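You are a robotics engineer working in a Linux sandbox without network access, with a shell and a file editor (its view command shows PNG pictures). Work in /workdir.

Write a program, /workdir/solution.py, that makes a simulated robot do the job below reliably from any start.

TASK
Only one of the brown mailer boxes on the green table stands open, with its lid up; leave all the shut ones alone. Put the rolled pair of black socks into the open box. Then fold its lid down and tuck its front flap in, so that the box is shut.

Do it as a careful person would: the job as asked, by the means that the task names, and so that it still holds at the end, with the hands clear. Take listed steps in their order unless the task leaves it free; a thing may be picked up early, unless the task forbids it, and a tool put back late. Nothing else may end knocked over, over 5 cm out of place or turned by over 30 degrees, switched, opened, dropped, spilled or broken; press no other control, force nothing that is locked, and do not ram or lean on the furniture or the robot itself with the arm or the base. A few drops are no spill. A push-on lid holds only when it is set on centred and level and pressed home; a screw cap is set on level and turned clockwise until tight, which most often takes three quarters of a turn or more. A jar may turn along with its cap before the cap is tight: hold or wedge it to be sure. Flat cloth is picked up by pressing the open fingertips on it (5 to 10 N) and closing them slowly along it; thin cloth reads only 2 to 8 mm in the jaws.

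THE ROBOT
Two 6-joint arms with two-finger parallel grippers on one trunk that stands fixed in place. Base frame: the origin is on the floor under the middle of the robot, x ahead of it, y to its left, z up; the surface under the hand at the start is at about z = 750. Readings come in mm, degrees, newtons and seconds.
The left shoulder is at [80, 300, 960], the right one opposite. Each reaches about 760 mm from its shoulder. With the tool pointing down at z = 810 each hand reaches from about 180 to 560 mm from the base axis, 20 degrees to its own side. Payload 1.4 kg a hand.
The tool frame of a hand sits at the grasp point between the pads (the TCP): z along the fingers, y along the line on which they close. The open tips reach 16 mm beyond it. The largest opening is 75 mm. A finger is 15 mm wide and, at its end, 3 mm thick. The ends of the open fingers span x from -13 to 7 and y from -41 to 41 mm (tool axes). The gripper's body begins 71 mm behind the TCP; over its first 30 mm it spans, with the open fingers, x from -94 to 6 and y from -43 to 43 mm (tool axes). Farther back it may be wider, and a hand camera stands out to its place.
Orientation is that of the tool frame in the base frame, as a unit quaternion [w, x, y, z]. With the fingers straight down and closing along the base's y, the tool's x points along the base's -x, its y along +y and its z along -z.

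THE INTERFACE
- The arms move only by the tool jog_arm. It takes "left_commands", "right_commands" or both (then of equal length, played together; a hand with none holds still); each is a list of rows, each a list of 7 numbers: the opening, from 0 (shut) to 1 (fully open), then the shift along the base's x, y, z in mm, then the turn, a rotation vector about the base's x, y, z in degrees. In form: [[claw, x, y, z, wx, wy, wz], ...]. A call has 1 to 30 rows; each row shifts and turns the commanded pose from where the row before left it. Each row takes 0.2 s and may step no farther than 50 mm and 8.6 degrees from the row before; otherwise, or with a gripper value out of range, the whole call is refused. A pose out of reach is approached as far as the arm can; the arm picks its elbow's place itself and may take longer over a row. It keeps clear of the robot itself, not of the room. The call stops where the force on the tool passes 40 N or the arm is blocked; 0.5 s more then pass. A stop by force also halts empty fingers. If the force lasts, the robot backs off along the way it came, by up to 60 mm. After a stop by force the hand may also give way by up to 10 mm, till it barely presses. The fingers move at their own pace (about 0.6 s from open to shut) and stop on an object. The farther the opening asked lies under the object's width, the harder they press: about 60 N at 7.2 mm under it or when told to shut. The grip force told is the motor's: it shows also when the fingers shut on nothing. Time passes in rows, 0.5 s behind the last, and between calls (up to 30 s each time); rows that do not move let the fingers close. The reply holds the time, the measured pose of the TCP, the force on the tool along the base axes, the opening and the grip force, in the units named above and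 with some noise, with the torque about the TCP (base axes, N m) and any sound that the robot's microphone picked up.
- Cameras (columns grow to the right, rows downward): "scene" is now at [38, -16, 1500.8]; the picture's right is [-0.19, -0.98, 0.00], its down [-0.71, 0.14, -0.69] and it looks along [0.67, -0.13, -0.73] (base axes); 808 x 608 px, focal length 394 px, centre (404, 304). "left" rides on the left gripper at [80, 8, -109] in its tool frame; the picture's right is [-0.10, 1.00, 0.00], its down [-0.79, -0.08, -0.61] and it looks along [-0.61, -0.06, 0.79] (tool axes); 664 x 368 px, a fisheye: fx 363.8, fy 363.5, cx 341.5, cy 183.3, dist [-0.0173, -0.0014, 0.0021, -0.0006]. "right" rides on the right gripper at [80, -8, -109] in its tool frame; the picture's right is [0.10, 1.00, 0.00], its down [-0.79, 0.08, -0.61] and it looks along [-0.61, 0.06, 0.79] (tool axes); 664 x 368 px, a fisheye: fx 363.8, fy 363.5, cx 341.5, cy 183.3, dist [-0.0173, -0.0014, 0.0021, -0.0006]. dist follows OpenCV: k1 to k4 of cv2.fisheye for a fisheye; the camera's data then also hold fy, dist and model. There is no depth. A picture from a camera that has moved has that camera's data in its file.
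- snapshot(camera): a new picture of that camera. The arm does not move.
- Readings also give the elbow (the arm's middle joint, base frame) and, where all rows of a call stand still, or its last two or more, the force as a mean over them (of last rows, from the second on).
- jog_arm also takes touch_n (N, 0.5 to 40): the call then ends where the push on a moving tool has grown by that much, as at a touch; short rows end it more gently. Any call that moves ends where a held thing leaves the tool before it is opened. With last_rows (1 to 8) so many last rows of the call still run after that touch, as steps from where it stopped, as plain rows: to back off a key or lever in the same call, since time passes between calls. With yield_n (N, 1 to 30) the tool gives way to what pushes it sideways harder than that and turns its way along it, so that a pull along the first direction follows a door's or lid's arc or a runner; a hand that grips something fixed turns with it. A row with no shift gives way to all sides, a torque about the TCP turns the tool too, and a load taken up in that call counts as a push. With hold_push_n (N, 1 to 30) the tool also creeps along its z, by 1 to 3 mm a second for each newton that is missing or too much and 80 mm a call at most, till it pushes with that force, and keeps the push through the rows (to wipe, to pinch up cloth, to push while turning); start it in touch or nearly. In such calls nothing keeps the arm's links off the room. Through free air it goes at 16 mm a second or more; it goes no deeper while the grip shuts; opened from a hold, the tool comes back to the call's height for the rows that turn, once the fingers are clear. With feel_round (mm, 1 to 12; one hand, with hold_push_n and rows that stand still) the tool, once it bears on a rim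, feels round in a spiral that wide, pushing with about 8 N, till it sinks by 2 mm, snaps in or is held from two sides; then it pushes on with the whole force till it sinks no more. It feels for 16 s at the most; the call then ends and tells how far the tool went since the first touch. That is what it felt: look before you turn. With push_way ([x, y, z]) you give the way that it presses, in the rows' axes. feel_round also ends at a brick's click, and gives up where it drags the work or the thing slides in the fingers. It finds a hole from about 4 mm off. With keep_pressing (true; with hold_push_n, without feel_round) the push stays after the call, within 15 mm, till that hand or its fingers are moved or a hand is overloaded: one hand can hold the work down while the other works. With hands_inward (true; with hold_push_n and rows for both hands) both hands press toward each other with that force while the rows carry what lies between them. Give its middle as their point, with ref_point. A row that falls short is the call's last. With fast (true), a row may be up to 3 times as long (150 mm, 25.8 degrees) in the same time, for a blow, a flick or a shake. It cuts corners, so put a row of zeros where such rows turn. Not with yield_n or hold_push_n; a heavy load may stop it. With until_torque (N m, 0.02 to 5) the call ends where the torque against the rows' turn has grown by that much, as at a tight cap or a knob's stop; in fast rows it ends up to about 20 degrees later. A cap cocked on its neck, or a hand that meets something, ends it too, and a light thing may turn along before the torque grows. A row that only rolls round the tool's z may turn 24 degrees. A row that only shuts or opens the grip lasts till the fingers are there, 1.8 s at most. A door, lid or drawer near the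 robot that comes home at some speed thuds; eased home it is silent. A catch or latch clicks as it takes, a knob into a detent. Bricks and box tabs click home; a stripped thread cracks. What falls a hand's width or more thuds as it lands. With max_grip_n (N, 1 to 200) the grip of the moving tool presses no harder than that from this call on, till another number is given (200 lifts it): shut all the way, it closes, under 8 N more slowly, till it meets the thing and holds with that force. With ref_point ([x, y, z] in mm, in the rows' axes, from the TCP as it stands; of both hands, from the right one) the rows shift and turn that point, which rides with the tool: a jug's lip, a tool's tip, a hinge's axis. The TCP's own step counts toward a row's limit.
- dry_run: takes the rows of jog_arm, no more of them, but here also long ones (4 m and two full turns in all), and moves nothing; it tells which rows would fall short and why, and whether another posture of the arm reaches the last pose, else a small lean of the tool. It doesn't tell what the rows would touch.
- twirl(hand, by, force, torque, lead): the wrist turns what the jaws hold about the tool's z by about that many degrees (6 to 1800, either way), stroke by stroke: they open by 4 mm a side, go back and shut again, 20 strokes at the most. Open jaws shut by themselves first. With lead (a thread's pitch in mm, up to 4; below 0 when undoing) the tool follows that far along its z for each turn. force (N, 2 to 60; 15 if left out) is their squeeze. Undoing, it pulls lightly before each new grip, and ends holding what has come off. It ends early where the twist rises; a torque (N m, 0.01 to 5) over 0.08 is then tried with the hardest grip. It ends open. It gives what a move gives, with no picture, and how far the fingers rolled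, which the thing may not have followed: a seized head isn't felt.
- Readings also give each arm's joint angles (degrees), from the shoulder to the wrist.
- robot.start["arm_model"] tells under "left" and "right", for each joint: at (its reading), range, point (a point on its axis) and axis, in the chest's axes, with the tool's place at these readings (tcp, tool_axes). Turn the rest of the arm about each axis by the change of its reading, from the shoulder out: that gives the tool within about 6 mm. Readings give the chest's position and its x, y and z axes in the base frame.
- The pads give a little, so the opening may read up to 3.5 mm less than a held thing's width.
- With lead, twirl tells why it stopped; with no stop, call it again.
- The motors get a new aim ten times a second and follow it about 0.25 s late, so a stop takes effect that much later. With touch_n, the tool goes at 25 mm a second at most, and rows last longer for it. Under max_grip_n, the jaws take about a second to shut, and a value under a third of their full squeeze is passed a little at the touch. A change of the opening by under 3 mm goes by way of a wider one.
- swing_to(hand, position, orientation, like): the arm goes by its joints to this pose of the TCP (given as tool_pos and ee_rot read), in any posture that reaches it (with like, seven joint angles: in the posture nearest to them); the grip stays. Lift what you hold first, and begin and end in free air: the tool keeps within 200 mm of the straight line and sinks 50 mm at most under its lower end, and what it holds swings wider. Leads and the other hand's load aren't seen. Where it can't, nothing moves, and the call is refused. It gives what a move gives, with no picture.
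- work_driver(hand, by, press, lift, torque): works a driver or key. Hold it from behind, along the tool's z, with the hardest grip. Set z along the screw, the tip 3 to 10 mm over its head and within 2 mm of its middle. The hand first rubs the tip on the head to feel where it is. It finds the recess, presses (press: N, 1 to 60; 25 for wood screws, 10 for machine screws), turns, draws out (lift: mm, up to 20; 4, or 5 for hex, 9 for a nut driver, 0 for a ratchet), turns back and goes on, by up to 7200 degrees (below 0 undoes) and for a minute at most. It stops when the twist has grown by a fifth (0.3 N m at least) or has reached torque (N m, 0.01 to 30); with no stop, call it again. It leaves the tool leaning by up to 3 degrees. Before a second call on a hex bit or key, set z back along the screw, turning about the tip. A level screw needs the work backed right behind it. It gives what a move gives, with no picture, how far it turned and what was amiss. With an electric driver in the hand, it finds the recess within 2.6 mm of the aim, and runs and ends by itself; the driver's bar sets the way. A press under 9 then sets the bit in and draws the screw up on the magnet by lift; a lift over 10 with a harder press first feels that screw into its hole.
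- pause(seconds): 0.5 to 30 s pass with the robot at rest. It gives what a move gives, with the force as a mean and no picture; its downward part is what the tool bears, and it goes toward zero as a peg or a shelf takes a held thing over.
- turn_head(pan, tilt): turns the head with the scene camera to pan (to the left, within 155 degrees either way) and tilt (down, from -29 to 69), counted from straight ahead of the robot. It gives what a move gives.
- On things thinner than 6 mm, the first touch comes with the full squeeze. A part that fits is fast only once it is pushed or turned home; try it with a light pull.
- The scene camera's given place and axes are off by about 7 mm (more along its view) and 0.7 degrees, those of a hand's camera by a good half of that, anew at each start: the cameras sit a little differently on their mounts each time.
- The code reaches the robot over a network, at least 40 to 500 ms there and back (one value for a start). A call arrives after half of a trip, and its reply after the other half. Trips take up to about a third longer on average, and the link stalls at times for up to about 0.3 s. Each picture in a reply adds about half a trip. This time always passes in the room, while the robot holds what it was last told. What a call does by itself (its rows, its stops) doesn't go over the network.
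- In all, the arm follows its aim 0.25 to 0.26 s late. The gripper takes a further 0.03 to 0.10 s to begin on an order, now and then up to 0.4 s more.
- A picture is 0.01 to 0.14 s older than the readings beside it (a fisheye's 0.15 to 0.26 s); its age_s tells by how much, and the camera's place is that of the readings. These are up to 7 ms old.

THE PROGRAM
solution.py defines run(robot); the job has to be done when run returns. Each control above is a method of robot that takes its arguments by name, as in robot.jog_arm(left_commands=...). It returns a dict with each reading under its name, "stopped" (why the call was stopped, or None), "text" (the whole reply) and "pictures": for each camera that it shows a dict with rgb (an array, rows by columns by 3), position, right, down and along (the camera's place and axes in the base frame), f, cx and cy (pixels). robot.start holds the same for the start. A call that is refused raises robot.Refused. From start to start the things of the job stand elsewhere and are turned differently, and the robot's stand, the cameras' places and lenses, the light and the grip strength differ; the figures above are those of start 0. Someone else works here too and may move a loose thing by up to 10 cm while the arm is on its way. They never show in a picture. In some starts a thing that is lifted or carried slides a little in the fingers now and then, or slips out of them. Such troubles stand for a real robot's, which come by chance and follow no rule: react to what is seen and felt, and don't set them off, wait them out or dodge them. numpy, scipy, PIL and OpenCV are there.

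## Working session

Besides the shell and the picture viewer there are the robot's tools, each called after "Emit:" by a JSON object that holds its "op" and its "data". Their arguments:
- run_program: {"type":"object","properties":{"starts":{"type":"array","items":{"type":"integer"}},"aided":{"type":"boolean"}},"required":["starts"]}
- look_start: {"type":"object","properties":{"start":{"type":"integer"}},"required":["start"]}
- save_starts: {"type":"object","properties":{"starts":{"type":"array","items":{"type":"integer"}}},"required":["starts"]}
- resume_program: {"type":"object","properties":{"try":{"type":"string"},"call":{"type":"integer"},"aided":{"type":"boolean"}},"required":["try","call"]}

Start 0 reads:
time: 0.0
left_tool_pos: [397.3, 297.6, 885.2]
left_ee_rot: [0.001, 0.004, 1.0, -0.004]
left_wrist_force: [0.4, 0.5, 0.5]
left_torque: [-0.06, -0.02, -0.01]
left_gripper_width: 75.0
left_grip_force: 0.1
left_joint angles: [0.3, 26.7, 0.0, 93.3, 59.9, 89.6, -0.3]
left_elbow: [198.2, 299.0, 1196.0]
right_tool_pos: [306.2, -299.2, 884.7]
right_ee_rot: [0.002, -0.002, 1.0, 0.003]
right_wrist_force: [-0.2, 0.2, 0.9]
right_torque: [0.04, -0.01, -0.02]
right_gripper_width: 75.0
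right_grip_force: 0.1
right_joint angles: [0.0, 7.9, 0.0, 118.3, 53.5, 89.6, -0.2]
right_elbow: [116.0, -299.8, 1221.0]
chest position: [0.0, -0.1, 960.0]
chest axes: [[1.0, 0.0, 0.0], [0.0, 1.0, 0.0], [0.0, 0.0, 1.0]]
head pan, tilt: [-10.7, 46.6]
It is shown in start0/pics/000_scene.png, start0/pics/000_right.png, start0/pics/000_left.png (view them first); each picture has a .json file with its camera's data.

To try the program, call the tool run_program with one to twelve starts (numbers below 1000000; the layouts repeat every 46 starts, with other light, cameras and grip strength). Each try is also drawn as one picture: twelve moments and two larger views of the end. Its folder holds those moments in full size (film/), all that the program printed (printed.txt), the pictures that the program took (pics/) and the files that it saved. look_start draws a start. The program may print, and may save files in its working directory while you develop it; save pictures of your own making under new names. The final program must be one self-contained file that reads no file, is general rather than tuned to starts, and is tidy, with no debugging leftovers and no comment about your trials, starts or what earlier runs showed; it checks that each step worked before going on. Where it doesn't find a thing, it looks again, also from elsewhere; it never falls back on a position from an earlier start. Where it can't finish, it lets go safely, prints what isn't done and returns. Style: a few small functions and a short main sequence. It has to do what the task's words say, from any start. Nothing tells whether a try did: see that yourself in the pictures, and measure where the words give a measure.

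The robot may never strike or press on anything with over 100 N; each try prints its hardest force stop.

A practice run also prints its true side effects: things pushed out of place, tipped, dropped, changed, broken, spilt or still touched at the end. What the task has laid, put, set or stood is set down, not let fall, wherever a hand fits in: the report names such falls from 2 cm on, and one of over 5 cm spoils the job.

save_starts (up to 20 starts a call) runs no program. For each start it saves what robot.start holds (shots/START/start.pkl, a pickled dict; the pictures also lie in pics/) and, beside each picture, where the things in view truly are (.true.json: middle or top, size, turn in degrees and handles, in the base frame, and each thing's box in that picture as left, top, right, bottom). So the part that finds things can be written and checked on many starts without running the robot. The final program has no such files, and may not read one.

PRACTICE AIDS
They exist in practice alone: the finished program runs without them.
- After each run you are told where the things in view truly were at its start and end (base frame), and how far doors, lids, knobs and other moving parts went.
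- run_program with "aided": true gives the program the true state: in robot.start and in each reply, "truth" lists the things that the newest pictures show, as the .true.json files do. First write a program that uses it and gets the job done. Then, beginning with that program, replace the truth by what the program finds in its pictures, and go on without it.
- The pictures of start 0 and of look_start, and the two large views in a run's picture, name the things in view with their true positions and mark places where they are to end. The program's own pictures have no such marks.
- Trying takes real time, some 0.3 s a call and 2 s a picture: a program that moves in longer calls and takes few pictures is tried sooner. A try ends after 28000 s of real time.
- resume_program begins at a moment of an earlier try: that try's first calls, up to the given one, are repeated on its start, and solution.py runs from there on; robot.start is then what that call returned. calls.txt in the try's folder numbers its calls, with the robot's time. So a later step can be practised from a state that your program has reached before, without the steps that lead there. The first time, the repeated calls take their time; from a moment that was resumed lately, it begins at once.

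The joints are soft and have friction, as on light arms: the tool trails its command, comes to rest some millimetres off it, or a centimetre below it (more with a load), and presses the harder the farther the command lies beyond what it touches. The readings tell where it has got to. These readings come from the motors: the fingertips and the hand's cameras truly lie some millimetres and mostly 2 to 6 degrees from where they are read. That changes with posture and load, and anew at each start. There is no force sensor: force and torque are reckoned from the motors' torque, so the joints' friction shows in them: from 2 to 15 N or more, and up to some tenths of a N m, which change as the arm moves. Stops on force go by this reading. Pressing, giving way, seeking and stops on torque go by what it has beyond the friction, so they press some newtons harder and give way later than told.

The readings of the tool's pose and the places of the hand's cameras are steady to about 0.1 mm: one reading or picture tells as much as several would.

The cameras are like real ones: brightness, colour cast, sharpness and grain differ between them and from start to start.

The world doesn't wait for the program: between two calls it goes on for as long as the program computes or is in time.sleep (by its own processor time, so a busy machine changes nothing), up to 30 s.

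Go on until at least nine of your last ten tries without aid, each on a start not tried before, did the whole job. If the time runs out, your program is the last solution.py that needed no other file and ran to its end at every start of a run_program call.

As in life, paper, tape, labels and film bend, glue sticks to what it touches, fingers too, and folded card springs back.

```bash
cd /workdir; ls -laR . | head -50; cat start0/pics/*.json; nproc; python3 -c "import cv2, scipy, numpy; print(cv2.__version__, scipy.__version__, numpy.__version__)"
```

```text
.:
total 16
drwxr-xr-x  4 agent agent 4096 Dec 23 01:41 .
drwxr-xr-x 22 root  root  4096 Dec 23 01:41 ..
drwxr-xr-x  2 agent agent 4096 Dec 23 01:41 pics
drwxr-xr-x  3 agent agent 4096 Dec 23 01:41 start0

./pics:
total 8
drwxr-xr-x 2 agent agent 4096 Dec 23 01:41 .
drwxr-xr-x 4 agent agent 4096 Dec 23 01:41 ..

./start0:
total 12
drwxr-xr-x 3 agent agent 4096 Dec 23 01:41 .
drwxr-xr-x 4 agent agent 4096 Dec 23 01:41 ..
drwxr-xr-x 2 agent agent 4096 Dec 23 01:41 pics

./start0/pics:
total 1228
drwxr-xr-x 2 agent agent   4096 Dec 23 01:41 .
drwxr-xr-x 3 agent agent   4096 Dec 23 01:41 ..
-rw-r--r-- 1 agent agent    273 Jan  1  1970 000_left.json
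-rw-r--r-- 1 agent agent 289368 Jan  1  1970 000_left.png
-rw-r--r-- 1 agent agent    274 Jan  1  1970 000_right.json
-rw-r--r-- 1 agent agent 337665 Jan  1  1970 000_right.png
-rw-r--r-- 1 agent agent    195 Jan  1  1970 000_scene.json
-rw-r--r-- 1 agent agent 604894 Jan  1  1970 000_scene.png
{"position": [316.6, 305.9, 994.1], "right": [0.1086, 0.994, -0.005], "down": [0.7855, -0.0828, 0.6133], "along": [0.6093, -0.0705, -0.7898], "f": 363.8, "cx": 341.5, "cy": 183.3, "fy": 363.5, "dist": [-0.0173, -0.0014, 0.0021, -0.0006], "model": "fisheye", "age_s": 0.212}{"position": [226.8, -307.9, 993.7], "right": [-0.0986, 0.9951, 0.0087], "down": [0.7856, 0.0725, 0.6145], "along": [0.6109, 0.0675, -0.7889], "f": 363.8, "cx": 341.5, "cy": 183.3, "fy": 363.5, "dist": [-0.0173, -0.0014, 0.0021, -0.0006], "model": "fisheye", "age_s": 0.189}{"position": [38.0, -16.0, 1500.8], "right": [-0.1864, -0.9825, 0.0], "down": [-0.7141, 0.1354, -0.6868], "along": [0.6748, -0.128, -0.7268], "f": 393.8, "cx": 404.0, "cy": 304.0, "age_s": 0.023}2
4.12.0 1.16.1 2.3.5
```

View /workdir/start0/pics/000_scene.png

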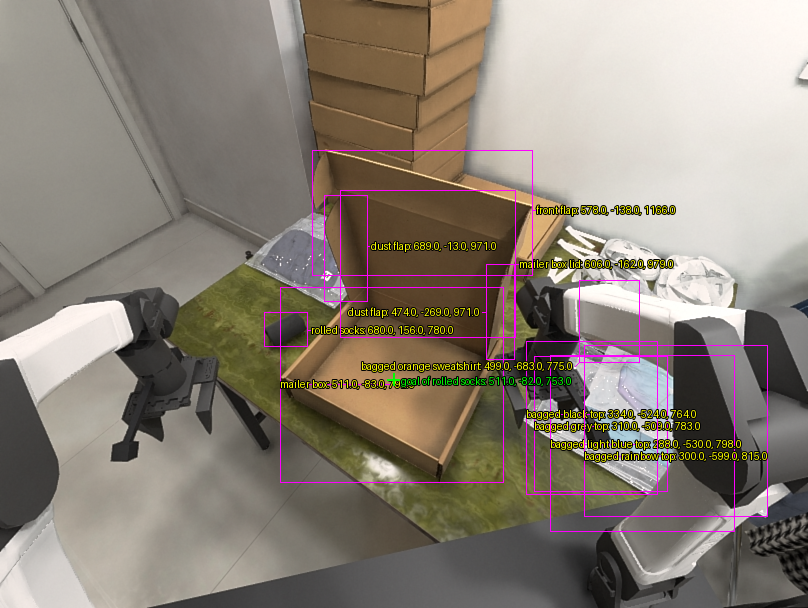

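View /workdir/start0/pics/000_right.png

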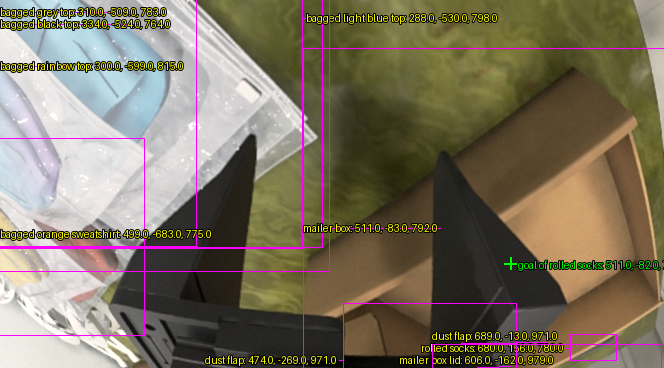

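View /workdir/start0/pics/000_left.png

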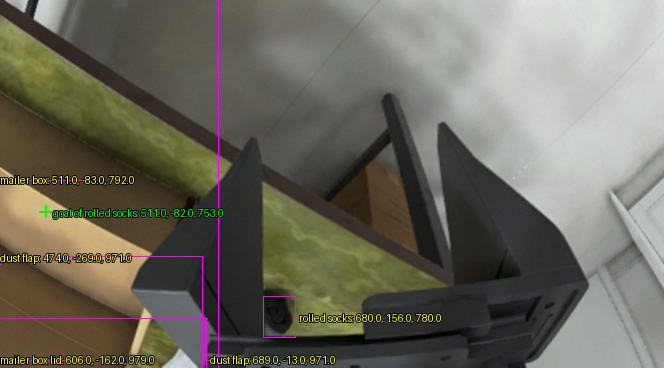

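Emit:
{"op": "save_starts", "data": {"starts": [0,1,2,3,4,5,6,7,8,9,10,11,12,13,14,15,16,17,18,19]}}

```text
shots/0: start.pkl, pics/000_scene.true.json, pics/000_right.true.json, pics/000_left.true.json
shots/1: start.pkl, pics/000_scene.true.json, pics/000_right.true.json, pics/000_left.true.json
shots/2: start.pkl, pics/000_scene.true.json, pics/000_right.true.json, pics/000_left.true.json
shots/3: start.pkl, pics/000_scene.true.json, pics/000_right.true.json, pics/000_left.true.json
shots/4: start.pkl, pics/000_scene.true.json, pics/000_right.true.json, pics/000_left.true.json
shots/5: start.pkl, pics/000_scene.true.json, pics/000_right.true.json, pics/000_left.true.json
shots/6: start.pkl, pics/000_scene.true.json, pics/000_right.true.json, pics/000_left.true.json
shots/7: start.pkl, pics/000_scene.true.json, pics/000_right.true.json, pics/000_left.true.json
shots/8: start.pkl, pics/000_scene.true.json, pics/000_right.true.json, pics/000_left.true.json
shots/9: start.pkl, pics/000_scene.true.json, pics/000_right.true.json, pics/000_left.true.json
shots/10: start.pkl, pics/000_scene.true.json, pics/000_right.true.json, pics/000_left.true.json
shots/11: start.pkl, pics/000_scene.true.json, pics/000_right.true.json, pics/000_left.true.json
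shots/12: start.pkl, pics/000_scene.true.json, pics/000_right.true.json, pics/000_left.true.json
shots/13: start.pkl, pics/000_scene.true.json, pics/000_right.true.json, pics/000_left.true.json
shots/14: start.pkl, pics/000_scene.true.json, pics/000_right.true.json, pics/000_left.true.json
shots/15: start.pkl, pics/000_scene.true.json, pics/000_right.true.json, pics/000_left.true.json
shots/16: start.pkl, pics/000_scene.true.json, pics/000_right.true.json, pics/000_left.true.json
shots/17: start.pkl, pics/000_scene.true.json, pics/000_right.true.json, pics/000_left.true.json
shots/18: start.pkl, pics/000_scene.true.json, pics/000_right.true.json, pics/000_left.true.json
shots/19: start.pkl, pics/000_scene.true.json, pics/000_right.true.json, pics/000_left.true.json
```

```bash
cd /workdir; ls shots/0 shots/0/pics; python3 -c "
import json
print(json.dumps(json.load(open('shots/0/pics/000_scene.true.json')),indent=None))
import pickle
s=pickle.load(open('shots/0/start.pkl','rb'))
for k,v in s.items():
    if k!='pictures': print(k, v)
for k,v in s['pictures'].items(): print(k,{a:(b if a!='rgb' else b.shape) for a,b in v.items()})
"; pip list 2>/dev/null
```

```text
shots/0:
pics
start.pkl

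shots/0/pics:
000_left.json
000_left.png
000_left.true.json
000_right.json
000_right.png
000_right.true.json
000_scene.json
000_scene.png
000_scene.true.json
{"time_s": 0.0, "things": [{"name": "rolled socks", "centre": [680.0, 156.0, 780.0], "size": [85.0, 70.0, 59.0], "yaw": 118.0, "tilt": 0, "foot_top_z": [750.0, 809.0], "box": [264, 312, 307, 346]}, {"name": "mailer box", "top": [511.0, -82.0, 753.0], "size": [324.0, 281.0], "yaw": -130.0}, {"name": "mailer box lid", "centre": [606.0, -162.0, 979.0], "handles": [[586.0, -145.0, 1127.0]], "moves": "turns", "axis": [0.64, 0.77, 0.0], "pivot": [626.0, -179.0, 832.0], "now": 79.9, "shut_open": [0.0, 112.0], "box": [340, 190, 515, 337]}, {"name": "front flap", "centre": [578.0, -138.0, 1166.0], "handles": [[576.0, -137.0, 1204.0]], "moves": "turns", "axis": [0.64, 0.77, 0.0], "pivot": [585.0, -145.0, 1129.0], "now": 90.0, "shut_open": [0.0, 90.0], "box": [312, 150, 532, 275]}, {"name": "dust flap", "centre": [474.0, -269.0, 971.0], "handles": [[450.0, -249.0, 969.0]], "moves": "turns", "axis": [-0.13, 0.11, 0.98], "pivot": [498.0, -290.0, 981.0], "now": 0.0, "shut_open": [0.0, 60.0], "box": [486, 264, 514, 359]}, {"name": "bagged grey top", "centre": [310.0, -509.0, 783.0], "size": [310.0, 218.0, 37.0], "yaw": -136.0, "tilt": 1, "foot_top_z": [762.0, 803.0], "box": [534, 356, 667, 491]}, {"name": "bagged light blue top", "centre": [288.0, -530.0, 798.0], "size": [316.0, 207.0, 59.0], "yaw": -133.0, "tilt": 1, "foot_top_z": [764.0, 832.0], "box": [550, 355, 734, 531]}, {"name": "bagged black top", "centre": [334.0, -524.0, 764.0], "size": [338.0, 262.0, 29.0], "yaw": -137.0, "tilt": 0, "foot_top_z": [750.0, 779.0], "box": [526, 341, 657, 494]}, {"name": "bagged rainbow top", "centre": [300.0, -599.0, 815.0], "size": [316.0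, 215.0, 81.0], "yaw": -138.0, "tilt": 2, "foot_top_z": [767.0, 863.0], "box": [584, 345, 767, 516]}, {"name": "mailer box", "centre": [511.0, -83.0, 792.0], "size": [360.0, 303.0, 84.0], "yaw": -130.0, "tilt": 0, "foot_top_z": [750.0, 834.0], "box": [280, 287, 503, 482]}, {"name": "dust flap", "centre": [689.0, -13.0, 971.0], "handles": [[665.0, 7.0, 969.0]], "moves": "turns", "axis": [0.13, -0.11, -0.98], "pivot": [713.0, -34.0, 981.0], "now": 0.0, "shut_open": [0.0, 60.0], "box": [324, 195, 367, 301]}, {"name": "bagged orange sweatshirt", "centre": [499.0, -683.0, 775.0], "size": [300.0, 201.0, 46.0], "yaw": -138.0, "tilt": 1, "foot_top_z": [750.0, 800.0], "box": [579, 280, 639, 362]}]}
stopped None
text time: 0.0
left_tool_pos: [397.3, 297.6, 885.2]
left_ee_rot: [0.001, 0.004, 1.0, -0.004]
left_wrist_force: [0.4, 0.5, 0.5]
left_torque: [-0.06, -0.02, -0.01]
left_gripper_width: 75.0
left_grip_force: 0.1
left_joint angles: [0.3, 26.7, 0.0, 93.3, 59.9, 89.6, -0.3]
left_elbow: [198.2, 299.0, 1196.0]
right_tool_pos: [306.2, -299.2, 884.7]
right_ee_rot: [0.002, -0.002, 1.0, 0.003]
right_wrist_force: [-0.2, 0.2, 0.9]
right_torque: [0.04, -0.01, -0.02]
right_gripper_width: 75.0
right_grip_force: 0.1
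right_joint angles: [0.0, 7.9, 0.0, 118.3, 53.5, 89.6, -0.2]
right_elbow: [116.0, -299.8, 1221.0]
chest position: [0.0, -0.1, 960.0]
chest axes: [[1.0, 0.0, 0.0], [0.0, 1.0, 0.0], [0.0, 0.0, 1.0]]
head pan, tilt: [-10.7, 46.6]
time 0.0
left_tool_pos [397.3, 297.6, 885.2]
left_ee_rot [0.001, 0.004, 1.0, -0.004]
left_wrist_force [0.4, 0.5, 0.5]
left_torque [-0.06, -0.02, -0.01]
left_gripper_width 75.0
left_grip_force 0.1
left_joint angles [0.3, 26.7, 0.0, 93.3, 59.9, 89.6, -0.3]
left_elbow [198.2, 299.0, 1196.0]
right_tool_pos [306.2, -299.2, 884.7]
right_ee_rot [0.002, -0.002, 1.0, 0.003]
right_wrist_force [-0.2, 0.2, 0.9]
right_torque [0.04, -0.01, -0.02]
right_gripper_width 75.0
right_grip_force 0.1
right_joint angles [0.0, 7.9, 0.0, 118.3, 53.5, 89.6, -0.2]
right_elbow [116.0, -299.8, 1221.0]
chest position [0.0, -0.1, 960.0]
chest axes [[1.0, 0.0, 0.0], [0.0, 1.0, 0.0], [0.0, 0.0, 1.0]]
head pan, tilt [-10.7, 46.6]
arm_model {'left': {'at': [0.28, 26.67, 0.0, 93.27, 59.91, 89.62, -0.27], 'range': [[-148.0, 173.0], [-88.0, 118.0], [0.0, 0.0], [2.0, 175.0], [-88.0, 88.0], [2.0, 178.0], [-118.0, 118.0]], 'point': [[60.0, 300.0, -40.9], [80.0, 299.9, 0.0], [80.0, 299.9, 0.0], [198.5, 299.3, 235.9], [440.7, 298.1, 165.6], [480.4, 298.0, 91.7], [441.0, 297.9, 56.3]], 'axis': [[0.0, 0.0, -1.0], [0.0049, 1.0, 0.0], [0.0, 0.0, 0.0], [0.0049, 1.0, 0.0], [0.0049, 1.0, 0.0], [1.0, -0.0049, 0.0025], [-0.0025, 0.0066, 1.0]], 'slides': [False, False, False, False, False, False, False], 'tcp': [397.3, 297.5, -74.8], 'tool_axes': [[-1.0, 0.0096, -0.0026], [0.0096, 0.9999, -0.0066], [0.0025, -0.0066, -1.0]]}, 'right': {'at': [-0.04, 7.91, 0.0, 118.33, 53.55, 89.57, -0.21], 'range': [[-148.0, 173.0], [-88.0, 118.0], [0.0, 0.0], [2.0, 175.0], [-88.0, 88.0], [2.0, 178.0], [-118.0, 118.0]],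 'point': [[60.0, -300.0, -40.9], [80.0, -300.0, 0.0], [80.0, -300.0, 0.0], [116.3, -300.0, 261.5], [349.4, -300.2, 165.1], [389.2, -300.2, 91.2], [349.8, -299.9, 55.8]], 'axis': [[0.0, 0.0, 1.0], [0.0007, 1.0, 0.0], [0.0, 0.0, 0.0], [0.0007, 1.0, 0.0], [0.0007, 1.0, 0.0], [-1.0, 0.0007, -0.0037], [0.0037, 0.0075, -1.0]], 'slides': [False, False, False, False, False, False, False], 'tcp': [306.3, -299.1, -75.4], 'tool_axes': [[-1.0, -0.0029, -0.0037], [-0.003, 1.0, 0.0075], [0.0037, 0.0075, -1.0]]}}
scene {'position': array([  38. ,  -16. , 1500.8]), 'right': array([-0.1864, -0.9825,  0.    ]), 'down': array([-0.7141,  0.1354, -0.6868]), 'along': array([ 0.6748, -0.128 , -0.7268]), 'f': 393.8, 'cx': 404.0, 'cy': 304.0, 'age_s': 0.023, 'rgb': (608, 808, 3)}
right {'position': array([ 226.8, -307.9,  993.7]), 'right': array([-0.0986,  0.9951,  0.0087]), 'down': array([0.7856, 0.0725, 0.6145]), 'along': array([ 0.6109,  0.0675, -0.7889]), 'f': 363.8, 'cx': 341.5, 'cy': 183.3, 'fy': 363.5, 'dist': array([-0.0173, -0.0014,  0.0021, -0.0006]), 'model': 'fisheye', 'age_s': 0.189, 'rgb': (368, 664, 3)}
left {'position': array([316.6, 305.9, 994.1]), 'right': array([ 0.1086,  0.994 , -0.005 ]), 'down': array([ 0.7855, -0.0828,  0.6133]), 'along': array([ 0.6093, -0.0705, -0.7898]), 'f': 363.8, 'cx': 341.5, 'cy': 183.3, 'fy': 363.5, 'dist': array([-0.0173, -0.0014,  0.0021, -0.0006]), 'model': 'fisheye', 'age_s': 0.212, 'rgb': (368, 664, 3)}
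```

Emit:
{"op": "save_starts", "data": {"starts": [20,21,22,23,24,25,26,27,28,29,30,31,32,33,34,35,36,37,38,39]}}

```text
shots/20: start.pkl, pics/000_scene.true.json, pics/000_right.true.json, pics/000_left.true.json
shots/21: start.pkl, pics/000_scene.true.json, pics/000_right.true.json, pics/000_left.true.json
shots/22: start.pkl, pics/000_scene.true.json, pics/000_right.true.json, pics/000_left.true.json
shots/23: start.pkl, pics/000_scene.true.json, pics/000_right.true.json, pics/000_left.true.json
shots/24: start.pkl, pics/000_scene.true.json, pics/000_right.true.json, pics/000_left.true.json
shots/25: start.pkl, pics/000_scene.true.json, pics/000_right.true.json, pics/000_left.true.json
shots/26: start.pkl, pics/000_scene.true.json, pics/000_right.true.json, pics/000_left.true.json
shots/27: start.pkl, pics/000_scene.true.json, pics/000_right.true.json, pics/000_left.true.json
shots/28: start.pkl, pics/000_scene.true.json, pics/000_right.true.json, pics/000_left.true.json
shots/29: start.pkl, pics/000_scene.true.json, pics/000_right.true.json, pics/000_left.true.json
shots/30: start.pkl, pics/000_scene.true.json, pics/000_right.true.json, pics/000_left.true.json
shots/31: start.pkl, pics/000_scene.true.json, pics/000_right.true.json, pics/000_left.true.json
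shots/32: start.pkl, pics/000_scene.true.json, pics/000_right.true.json, pics/000_left.true.json
shots/33: start.pkl, pics/000_scene.true.json, pics/000_right.true.json, pics/000_left.true.json
shots/34: start.pkl, pics/000_scene.true.json, pics/000_right.true.json, pics/000_left.true.json
shots/35: start.pkl, pics/000_scene.true.json, pics/000_right.true.json, pics/000_left.true.json
shots/36: start.pkl, pics/000_scene.true.json, pics/000_right.true.json, pics/000_left.true.json
shots/37: start.pkl, pics/000_scene.true.json, pics/000_right.true.json, pics/000_left.true.json
shots/38: start.pkl, pics/000_scene.true.json, pics/000_right.true.json, pics/000_left.true.json
shots/39: start.pkl, pics/000_scene.true.json, pics/000_right.true.json, pics/000_left.true.json
```

Emit:
{"op": "save_starts", "data": {"starts": [40,41,42,43,44,45,46,47,48,49,50,51,52,53,54,55,56,57,58,59]}}

```text
shots/40: start.pkl, pics/000_scene.true.json, pics/000_right.true.json, pics/000_left.true.json
start 41: the simulator could not run this start; take another
shots/42: start.pkl, pics/000_scene.true.json, pics/000_right.true.json, pics/000_left.true.json
shots/43: start.pkl, pics/000_scene.true.json, pics/000_right.true.json, pics/000_left.true.json
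shots/44: start.pkl, pics/000_scene.true.json, pics/000_right.true.json, pics/000_left.true.json
shots/45: start.pkl, pics/000_scene.true.json, pics/000_right.true.json, pics/000_left.true.json
shots/46: start.pkl, pics/000_scene.true.json, pics/000_right.true.json, pics/000_left.true.json
shots/47: start.pkl, pics/000_scene.true.json, pics/000_right.true.json, pics/000_left.true.json
shots/48: start.pkl, pics/000_scene.true.json, pics/000_right.true.json, pics/000_left.true.json
shots/49: start.pkl, pics/000_scene.true.json, pics/000_right.true.json, pics/000_left.true.json
shots/50: start.pkl, pics/000_scene.true.json, pics/000_right.true.json, pics/000_left.true.json
shots/51: start.pkl, pics/000_scene.true.json, pics/000_right.true.json, pics/000_left.true.json
shots/52: start.pkl, pics/000_scene.true.json, pics/000_right.true.json, pics/000_left.true.json
shots/53: start.pkl, pics/000_scene.true.json, pics/000_right.true.json, pics/000_left.true.json
shots/54: start.pkl, pics/000_scene.true.json, pics/000_right.true.json, pics/000_left.true.json
shots/55: start.pkl, pics/000_scene.true.json, pics/000_right.true.json, pics/000_left.true.json
shots/56: start.pkl, pics/000_scene.true.json, pics/000_right.true.json, pics/000_left.true.json
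shots/57: start.pkl, pics/000_scene.true.json, pics/000_right.true.json, pics/000_left.true.json
shots/58: start.pkl, pics/000_scene.true.json, pics/000_right.true.json, pics/000_left.true.json
shots/59: start.pkl, pics/000_scene.true.json, pics/000_right.true.json, pics/000_left.true.json
```

```bash
cd /workdir; cat > tab.py <<'E'
import json,pickle,os,sys
import numpy as np
for s in range(60):
    p=f'shots/{s}/pics/000_scene.true.json'
    if not os.path.exists(p): continue
    T=json.load(open(p))['things']
    st=pickle.load(open(f'shots/{s}/start.pkl','rb'))
    g=lambda n:[t for t in T if t['name']==n]
    so=g('rolled socks'); b=[t for t in g('mailer box') if 'centre' in t][0]; l=g('mailer box lid')[0]; f=g('front flap')[0]
    bt=[t for t in g('mailer box') if 'top' in t][0]
    y=np.radians(b['yaw']); R=np.array([[np.cos(y),np.sin(y)],[-np.sin(y),np.cos(y)]])
    rel=R@(np.array(so[0]['centre'][:2])-b['centre'][:2]) if so else None
    print(s,'box',b['centre'],b['size'],bt['size'],b['yaw'],'lid',l['now'],'ff',f['now'],[d['now'] for d in g('dust flap')],'socks',so and (so[0]['centre'],so[0]['size'],so[0]['yaw']),rel.round() if so else None,st['head pan, tilt'],st['left_tool_pos'],st['right_tool_pos'])
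E
python3 tab.py; python3 -c "
from PIL import Image
import os
for k in range(4):
  M=Image.new('RGB',(4*500,3*376))
  for i in range(12):
    p=f'shots/{k*12+i}/pics/000_scene.png'
    if os.path.exists(p): M.paste(Image.open(p).resize((500,376)),((i%4)*500,(i//4)*376))
  M.save(f'pics/m{k}.png')
"; python3 -c "import mujoco"; python3 -c "import torch";python3 -c "import matplotlib"; python3 -c "import numba"; which gcc g++; free -g
```

```text
0 box [511.0, -83.0, 792.0] [360.0, 303.0, 84.0] [324.0, 281.0] -130.0 lid 79.9 ff 90.0 [0.0, 0.0] socks ([680.0, 156.0, 780.0], [85.0, 70.0, 59.0], 118.0) [-292.  -24.] [-10.7, 46.6] [397.3, 297.6, 885.2] [306.2, -299.2, 884.7]
1 box [469.0, -101.0, 792.0] [360.0, 303.0, 84.0] [324.0, 281.0] -135.0 lid 79.9 ff 90.0 [0.0, 0.0] socks ([677.0, 91.0, 780.0], [85.0, 70.0, 59.0], 166.0) [-283.   11.] [-11.1, 49.1] [398.8, 297.4, 885.3] [379.5, -406.9, 884.9]
2 box [544.0, -7.0, 792.0] [360.0, 303.0, 84.0] [324.0, 281.0] -45.0 lid 79.9 ff 90.0 [0.0, 0.0] socks ([363.0, 153.0, 780.0], [85.0, 70.0, 59.0], 136.0) [-241.  -15.] [9.7, 49.7] [397.1, 300.7, 888.7] [396.6, -302.6, 886.8]
3 box [543.0, -34.0, 792.0] [360.0, 303.0, 84.0] [324.0, 281.0] -142.0 lid 79.9 ff 90.0 [0.0] socks ([692.0, 245.0, 780.0], [85.0, 70.0, 59.0], -22.0) [-289. -128.] [1.2, 50.2] [397.3, 302.7, 885.3] [308.4, -302.0, 884.2]
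4 box [538.0, -29.0, 792.0] [360.0, 303.0, 84.0] [324.0, 281.0] -46.0 lid 79.9 ff 90.0 [0.0, 0.0] socks ([291.0, 183.0, 780.0], [85.0, 70.0, 59.0], 138.0) [-324.  -30.] [-4.3, 49.0] [396.4, 302.9, 885.6] [397.3, -303.1, 884.3]
5 box [520.0, -76.0, 792.0] [360.0, 303.0, 84.0] [324.0, 281.0] -136.0 lid 79.9 ff 90.0 [0.0] socks ([619.0, 257.0, 780.0], [85.0, 70.0, 59.0], 30.0) [-303. -171.] [-14.9, 51.3] [394.1, 297.3, 888.5] [303.7, -299.4, 884.4]
6 box [558.0, -86.0, 792.0] [360.0, 303.0, 84.0] [324.0, 281.0] -93.0 lid 79.9 ff 90.0 [0.0, 0.0] socks ([448.0, 265.0, 780.0], [85.0, 70.0, 59.0], 45.0) [-345. -128.] [5.6, 46.6] [397.9, 300.6, 885.7] [397.3, -301.1, 884.5]
7 box [549.0, -181.0, 792.0] [360.0, 303.0, 84.0] [324.0, 281.0] -135.0 lid 79.9 ff 90.0 [0.0] socks ([755.0, 205.0, 780.0], [85.0, 70.0, 59.0], -48.0) [-419. -127.] [-11.1, 45.9] [396.0, 299.3, 886.1] [303.9, -301.5, 884.6]
8 box [603.0, -228.0, 792.0] [360.0, 303.0, 84.0] [324.0, 281.0] -139.0 lid 79.9 ff 90.0 [0.0, 0.0] socks ([752.0, 204.0, 780.0], [85.0, 70.0, 59.0], -132.0) [-396. -228.] [-14.8, 42.7] [396.6, 300.3, 886.6] [397.8, -303.0, 882.3]
9 box [533.0, -95.0, 792.0] [360.0, 303.0, 84.0] [324.0, 281.0] -135.0 lid 79.9 ff 90.0 [0.0] socks ([694.0, 100.0, 780.0], [85.0, 70.0, 59.0], 128.0) [-252.  -24.] [-20.6, 48.2] [397.6, 302.8, 885.4] [305.8, -299.0, 884.4]
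10 box [600.0, -160.0, 792.0] [360.0, 303.0, 84.0] [324.0, 281.0] -129.0 lid 79.9 ff 90.0 [0.0] socks ([723.0, 202.0, 780.0], [85.0, 70.0, 59.0], 159.0) [-359. -132.] [-3.2, 43.9] [398.4, 299.4, 885.5] [306.0, -302.3, 884.2]
11 box [569.0, -148.0, 792.0] [360.0, 303.0, 84.0] [324.0, 281.0] -130.0 lid 79.9 ff 90.0 [0.0] socks ([666.0, 127.0, 780.0], [85.0, 70.0, 59.0], 172.0) [-273. -102.] [-13.4, 43.8] [394.1, 297.7, 890.6] [307.3, -302.0, 884.6]
12 box [384.0, 260.0, 792.0] [360.0, 303.0, 84.0] [324.0, 281.0] -90.0 lid 79.9 ff 90.0 [0.0, 0.0] socks ([266.0, 616.0, 780.0], [85.0, 70.0, 59.0], 162.0) [-356. -118.] [31.3, 50.2] [186.0, 624.8, 887.1] [397.3, -297.7, 884.3]
13 box [607.0, -15.0, 792.0] [360.0, 303.0, 84.0] [324.0, 281.0] -45.0 lid 79.9 ff 90.0 [0.0] socks ([315.0, 214.0, 780.0], [85.0, 70.0, 59.0], -71.0) [-368.  -45.] [-1.7, 50.4] [399.2, 302.8, 885.7] [398.4, -301.5, 884.4]
14 box [484.0, -28.0, 792.0] [360.0, 303.0, 84.0] [324.0, 281.0] -132.0 lid 80.0 ff 90.0 [0.0, 0.0] socks ([650.0, 206.0, 780.0], [85.0, 70.0, 59.0], 24.0) [-285.  -33.] [1.0, 51.6] [396.5, 296.8, 885.9] [307.0, -301.9, 884.5]
15 box [628.0, -188.0, 792.0] [360.0, 303.0, 84.0] [324.0, 281.0] -131.0 lid 79.9 ff 90.0 [0.0] socks ([735.0, 144.0, 780.0], [85.0, 70.0, 59.0], 79.0) [-321. -137.] [-10.2, 43.6] [398.3, 300.9, 884.9] [397.3, -299.9, 884.6]
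16 box [551.0, -183.0, 792.0] [360.0, 303.0, 84.0] [324.0, 281.0] -135.0 lid 79.9 ff 90.0 [0.0] socks ([681.0, 122.0, 780.0], [85.0, 70.0, 59.0], 85.0) [-308. -124.] [-11.3, 50.7] [395.4, 300.1, 889.6] [306.9, -302.5, 884.5]
17 box [622.0, -12.0, 792.0] [360.0, 303.0, 84.0] [324.0, 281.0] -46.0 lid 79.9 ff 90.0 [0.0] socks ([326.0, 131.0, 780.0], [85.0, 70.0, 59.0], -26.0) [-308. -114.] [-6.7, 49.7] [397.3, 302.4, 884.9] [393.8, -299.9, 884.2]
18 box [588.0, -78.0, 792.0] [360.0, 303.0, 84.0] [324.0, 281.0] -135.0 lid 79.9 ff 90.0 [0.0] socks ([773.0, 302.0, 780.0], [85.0, 70.0, 59.0], -28.0) [-400. -138.] [-0.1, 44.3] [397.9, 301.8, 885.9] [306.2, -297.7, 884.7]
19 box [523.0, -14.0, 792.0] [360.0, 303.0, 84.0] [324.0, 281.0] -135.0 lid 79.9 ff 90.0 [0.0, 0.0] socks ([700.0, 341.0, 780.0], [85.0, 70.0, 59.0], -2.0) [-376. -126.] [4.0, 48.6] [397.2, 301.8, 886.5] [399.2, -299.6, 885.2]
20 box [501.0, -63.0, 792.0] [360.0, 303.0, 84.0] [324.0, 281.0] -135.0 lid 79.9 ff 90.0 [0.0, 0.0] socks ([585.0, 198.0, 780.0], [85.0, 70.0, 59.0], -14.0) [-244. -125.] [0.1, 46.8] [398.4, 301.7, 886.2] [307.9, -298.7, 884.7]
21 box [485.0, -47.0, 792.0] [360.0, 303.0, 84.0] [324.0, 281.0] -135.0 lid 79.9 ff 90.0 [0.0, 0.0] socks ([653.0, 198.0, 780.0], [85.0, 70.0, 59.0], 125.0) [-292.  -54.] [-10.6, 51.1] [393.6, 301.4, 886.7] [306.1, -302.4, 884.1]
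22 box [541.0, -155.0, 792.0] [360.0, 303.0, 84.0] [324.0, 281.0] -139.0 lid 79.9 ff 90.0 [0.0, 0.0] socks ([713.0, 151.0, 780.0], [85.0, 70.0, 59.0], -112.0) [-331. -118.] [-25.4, 52.5] [398.1, 297.7, 886.4] [385.2, -224.6, 885.6]
23 box [581.0, -41.0, 792.0] [360.0, 303.0, 84.0] [324.0, 281.0] -45.0 lid 79.9 ff 90.0 [0.0, 0.0] socks ([372.0, 161.0, 780.0], [85.0, 70.0, 59.0], -109.0) [-291.   -5.] [-9.6, 50.8] [398.5, 301.9, 885.5] [396.8, -302.7, 884.3]
24 box [508.0, 1.0, 792.0] [360.0, 303.0, 84.0] [324.0, 281.0] -135.0 lid 79.9 ff 90.0 [0.0, 0.0] socks ([766.0, 220.0, 780.0], [85.0, 70.0, 59.0], -91.0) [-337.   28.] [-0.6, 45.1] [398.0, 303.0, 885.2] [399.2, -299.5, 884.9]
25 box [589.0, -80.0, 792.0] [360.0, 303.0, 84.0] [324.0, 281.0] -135.0 lid 79.9 ff 90.0 [0.0] socks ([643.0, 291.0, 780.0], [85.0, 70.0, 59.0], -34.0) [-301. -224.] [4.0, 40.6] [397.3, 300.1, 885.4] [306.6, -297.7, 884.4]
26 box [539.0, -100.0, 792.0] [360.0, 303.0, 84.0] [324.0, 281.0] -135.0 lid 79.9 ff 90.0 [0.0] socks ([771.0, 261.0, 780.0], [85.0, 70.0, 59.0], 37.0) [-419.  -91.] [-0.5, 44.4] [397.3, 297.1, 885.7] [306.6, -302.4, 884.5]
27 box [538.0, -42.0, 792.0] [360.0, 303.0, 84.0] [324.0, 281.0] -132.0 lid 79.9 ff 90.0 [0.0, 0.0] socks ([786.0, 267.0, 780.0], [85.0, 70.0, 59.0], -108.0) [-396.  -22.] [-4.9, 46.6] [399.6, 299.8, 886.4] [398.3, -301.5, 885.1]
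28 box [516.0, -78.0, 792.0] [360.0, 303.0, 84.0] [324.0, 281.0] -135.0 lid 79.9 ff 90.0 [0.0, 0.0] socks ([619.0, 199.0, 780.0], [85.0, 70.0, 59.0], 48.0) [-269. -123.] [-9.6, 46.3] [397.1, 297.7, 885.5] [308.0, -298.9, 884.8]
29 box [584.0, -38.0, 792.0] [360.0, 303.0, 84.0] [324.0, 281.0] -45.0 lid 79.9 ff 90.0 [0.0, 0.0] socks ([396.0, 211.0, 780.0], [85.0, 70.0, 59.0], 151.0) [-309.   43.] [5.2, 46.9] [398.0, 303.0, 885.2] [397.1, -299.3, 884.7]
30 box [600.0, -161.0, 792.0] [360.0, 303.0, 84.0] [324.0, 281.0] -135.0 lid 79.9 ff 90.0 [0.0] socks ([653.0, 194.0, 780.0], [85.0, 70.0, 59.0], -134.0) [-288. -214.] [-6.7, 42.6] [398.3, 298.5, 885.9] [307.1, -302.5, 884.6]
31 box [483.0, -21.0, 792.0] [360.0, 303.0, 84.0] [324.0, 281.0] -136.0 lid 79.9 ff 90.0 [0.0, 0.0] socks ([675.0, 306.0, 780.0], [85.0, 70.0, 59.0], -105.0) [-365. -102.] [2.3, 49.6] [397.8, 300.1, 885.6] [397.5, -302.9, 884.4]
32 box [602.0, -156.0, 792.0] [360.0, 303.0, 84.0] [324.0, 281.0] -137.0 lid 79.9 ff 90.0 [0.0] socks ([689.0, 185.0, 780.0], [85.0, 70.0, 59.0], -166.0) [-296. -190.] [-12.8, 39.3] [398.1, 303.3, 885.8] [306.3, -299.0, 884.7]
33 box [524.0, -86.0, 792.0] [360.0, 303.0, 84.0] [324.0, 281.0] -135.0 lid 79.9 ff 90.0 [0.0] socks ([645.0, 222.0, 780.0], [85.0, 70.0, 59.0], -112.0) [-303. -132.] [-12.9, 50.0] [397.3, 297.4, 886.2] [303.4, -300.5, 884.6]
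34 box [545.0, -36.0, 792.0] [360.0, 303.0, 84.0] [324.0, 281.0] -135.0 lid 79.9 ff 90.0 [0.0, 0.0] socks ([730.0, 247.0, 780.0], [85.0, 70.0, 59.0], -67.0) [-331.  -69.] [2.3, 49.9] [397.8, 300.5, 885.9] [397.0, -303.0, 884.7]
35 box [577.0, -45.0, 792.0] [360.0, 303.0, 84.0] [324.0, 281.0] -45.0 lid 79.9 ff 90.0 [0.0, 0.0] socks ([372.0, 126.0, 780.0], [85.0, 70.0, 59.0], 85.0) [-266.  -24.] [11.3, 50.3] [398.4, 300.6, 885.2] [397.4, -299.8, 884.6]
36 box [554.0, -187.0, 792.0] [360.0, 303.0, 84.0] [324.0, 281.0] -135.0 lid 79.9 ff 90.0 [0.0] socks ([598.0, 173.0, 780.0], [85.0, 70.0, 59.0], 93.0) [-286. -223.] [-17.2, 50.3] [396.5, 299.8, 885.7] [307.2, -302.2, 884.4]
37 box [539.0, -30.0, 792.0] [360.0, 303.0, 84.0] [324.0, 281.0] -135.0 lid 79.9 ff 90.0 [0.0, 0.0] socks ([720.0, 291.0, 780.0], [85.0, 70.0, 59.0], 63.0) [-355.  -99.] [2.3, 44.5] [396.4, 302.6, 884.6] [398.1, -299.1, 885.2]
38 box [475.0, -37.0, 792.0] [360.0, 303.0, 84.0] [324.0, 281.0] -135.0 lid 79.9 ff 90.0 [0.0, 0.0] socks ([643.0, 236.0, 780.0], [85.0, 70.0, 59.0], 141.0) [-312.  -74.] [-11.8, 51.3] [398.0, 300.2, 885.4] [304.4, -302.9, 884.0]
39 box [501.0, 34.0, 792.0] [360.0, 303.0, 84.0] [324.0, 281.0] -131.0 lid 79.9 ff 90.0 [0.0, 0.0] socks ([740.0, 359.0, 780.0], [85.0, 70.0, 59.0], 53.0) [-402.  -33.] [6.0, 48.9] [397.2, 303.0, 885.4] [397.4, -298.7, 884.2]
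40 box [557.0, -119.0, 792.0] [360.0, 303.0, 84.0] [324.0, 281.0] -135.0 lid 79.9 ff 90.0 [0.0] socks ([651.0, 196.0, 780.0], [85.0, 70.0, 59.0], -5.0) [-289. -156.] [-7.6, 44.9] [397.7, 299.2, 886.2] [306.4, -300.9, 884.4]
42 box [554.0, -115.0, 792.0] [360.0, 303.0, 84.0] [324.0, 281.0] -135.0 lid 79.9 ff 90.0 [0.0] socks ([773.0, 192.0, 780.0], [85.0, 70.0, 59.0], 101.0) [-372.  -62.] [-0.8, 43.4] [398.4, 299.5, 886.1] [308.3, -300.3, 884.9]
43 box [515.0, -76.0, 792.0] [360.0, 303.0, 84.0] [324.0, 281.0] -135.0 lid 79.9 ff 90.0 [0.0, 0.0] socks ([658.0, 158.0, 780.0], [85.0, 70.0, 59.0], 41.0) [-267.  -64.] [-4.8, 50.5] [397.1, 297.3, 885.2] [308.4, -297.5, 885.3]
44 box [599.0, -161.0, 792.0] [360.0, 303.0, 84.0] [324.0, 281.0] -135.0 lid 79.9 ff 90.0 [0.0] socks ([680.0, 123.0, 780.0], [85.0, 70.0, 59.0], 127.0) [-258. -144.] [-22.7, 42.6] [394.2, 301.9, 891.4] [306.7, -298.8, 884.6]
45 box [569.0, -90.0, 792.0] [360.0, 303.0, 84.0] [324.0, 281.0] -90.0 lid 79.9 ff 90.0 [0.0, 0.0] socks ([515.0, 233.0, 780.0], [85.0, 70.0, 59.0], -54.0) [-323.  -54.] [-5.7, 45.0] [399.5, 303.8, 886.4] [399.5, -303.5, 884.7]
46 box [511.0, -83.0, 792.0] [360.0, 303.0, 84.0] [324.0, 281.0] -130.0 lid 79.9 ff 90.0 [0.0, 0.0] socks ([680.0, 156.0, 780.0], [85.0, 70.0, 59.0], 118.0) [-292.  -24.] [-21.5, 49.3] [397.7, 301.1, 885.6] [306.2, -300.2, 884.6]
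47 box [469.0, -101.0, 792.0] [360.0, 303.0, 84.0] [324.0, 281.0] -135.0 lid 79.9 ff 90.0 [0.0, 0.0] socks ([677.0, 91.0, 780.0], [85.0, 70.0, 59.0], 166.0) [-283.   11.] [-20.5, 47.9] [398.7, 297.5, 885.3] [379.4, -406.9, 884.8]
48 box [544.0, -7.0, 792.0] [360.0, 303.0, 84.0] [324.0, 281.0] -45.0 lid 79.9 ff 90.0 [0.0, 0.0] socks ([363.0, 153.0, 780.0], [85.0, 70.0, 59.0], 136.0) [-241.  -15.] [-5.9, 52.0] [396.9, 301.5, 887.9] [395.1, -299.8, 886.0]
49 box [543.0, -34.0, 792.0] [360.0, 303.0, 84.0] [324.0, 281.0] -142.0 lid 79.9 ff 90.0 [0.0] socks ([692.0, 245.0, 780.0], [85.0, 70.0, 59.0], -22.0) [-289. -128.] [-8.2, 46.0] [397.8, 302.9, 885.7] [308.4, -302.0, 884.3]
50 box [538.0, -29.0, 792.0] [360.0, 303.0, 84.0] [324.0, 281.0] -46.0 lid 79.9 ff 90.0 [0.0, 0.0] socks ([291.0, 183.0, 780.0], [85.0, 70.0, 59.0], 138.0) [-324.  -30.] [-6.4, 52.4] [396.3, 301.9, 885.9] [397.0, -303.2, 884.2]
51 box [520.0, -76.0, 792.0] [360.0, 303.0, 84.0] [324.0, 281.0] -136.0 lid 79.9 ff 90.0 [0.0] socks ([619.0, 257.0, 780.0], [85.0, 70.0, 59.0], 30.0) [-303. -171.] [-1.4, 48.9] [394.5, 297.8, 889.1] [303.4, -302.1, 884.2]
52 box [558.0, -86.0, 792.0] [360.0, 303.0, 84.0] [324.0, 281.0] -93.0 lid 79.9 ff 90.0 [0.0, 0.0] socks ([448.0, 265.0, 780.0], [85.0, 70.0, 59.0], 45.0) [-345. -128.] [-8.4, 44.2] [398.0, 300.5, 885.5] [397.1, -299.5, 884.6]
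53 box [549.0, -181.0, 792.0] [360.0, 303.0, 84.0] [324.0, 281.0] -135.0 lid 79.9 ff 90.0 [0.0] socks ([755.0, 205.0, 780.0], [85.0, 70.0, 59.0], -48.0) [-419. -127.] [-10.3, 46.5] [396.3, 299.2, 885.8] [303.8, -301.7, 884.7]
54 box [603.0, -228.0, 792.0] [360.0, 303.0, 84.0] [324.0, 281.0] -139.0 lid 79.9 ff 90.0 [0.0, 0.0] socks ([752.0, 204.0, 780.0], [85.0, 70.0, 59.0], -132.0) [-396. -228.] [-9.4, 43.9] [396.4, 300.4, 886.7] [397.9, -302.8, 882.0]
55 box [533.0, -95.0, 792.0] [360.0, 303.0, 84.0] [324.0, 281.0] -135.0 lid 79.9 ff 90.0 [0.0] socks ([694.0, 100.0, 780.0], [85.0, 70.0, 59.0], 128.0) [-252.  -24.] [-15.1, 47.7] [398.0, 299.3, 885.1] [305.7, -302.2, 884.3]
56 box [600.0, -160.0, 792.0] [360.0, 303.0, 84.0] [324.0, 281.0] -129.0 lid 79.9 ff 90.0 [0.0] socks ([723.0, 202.0, 780.0], [85.0, 70.0, 59.0], 159.0) [-359. -132.] [-10.0, 40.9] [398.2, 300.4, 885.2] [305.7, -299.9, 884.4]
57 box [569.0, -148.0, 792.0] [360.0, 303.0, 84.0] [324.0, 281.0] -130.0 lid 79.9 ff 90.0 [0.0] socks ([666.0, 127.0, 780.0], [85.0, 70.0, 59.0], 172.0) [-273. -102.] [-10.7, 50.2] [393.7, 303.3, 891.6] [307.1, -298.7, 884.7]
58 box [384.0, 260.0, 792.0] [360.0, 303.0, 84.0] [324.0, 281.0] -90.0 lid 79.9 ff 90.0 [0.0, 0.0] socks ([266.0, 616.0, 780.0], [85.0, 70.0, 59.0], 162.0) [-356. -118.] [23.2, 49.0] [186.3, 624.1, 887.1] [397.2, -297.7, 884.4]
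59 box [607.0, -15.0, 792.0] [360.0, 303.0, 84.0] [324.0, 281.0] -45.0 lid 79.9 ff 90.0 [0.0] socks ([315.0, 214.0, 780.0], [85.0, 70.0, 59.0], -71.0) [-368.  -45.] [-0.4, 50.3] [399.4, 302.9, 885.7] [398.3, -301.4, 884.3]
               total        used        free      shared  buff/cache   available
Mem:               3           0           3           0           0           3
Swap:              0           0           0Traceback (most recent call last):
  File "<string>", line 1, in <module>
    import torch
ModuleNotFoundError: No module named 'torch'
Traceback (most recent call last):
  File "<string>", line 1, in <module>
    import matplotlib
ModuleNotFoundError: No module named 'matplotlib'
Traceback (most recent call last):
  File "<string>", line 1, in <module>
    import numba
ModuleNotFoundError: No module named 'numba'
which: no gcc in (/usr/local/sbin:/usr/local/bin:/usr/sbin:/usr/bin:/sbin:/bin)
which: no g++ in (/usr/local/sbin:/usr/local/bin:/usr/sbin:/usr/bin:/sbin:/bin)
```

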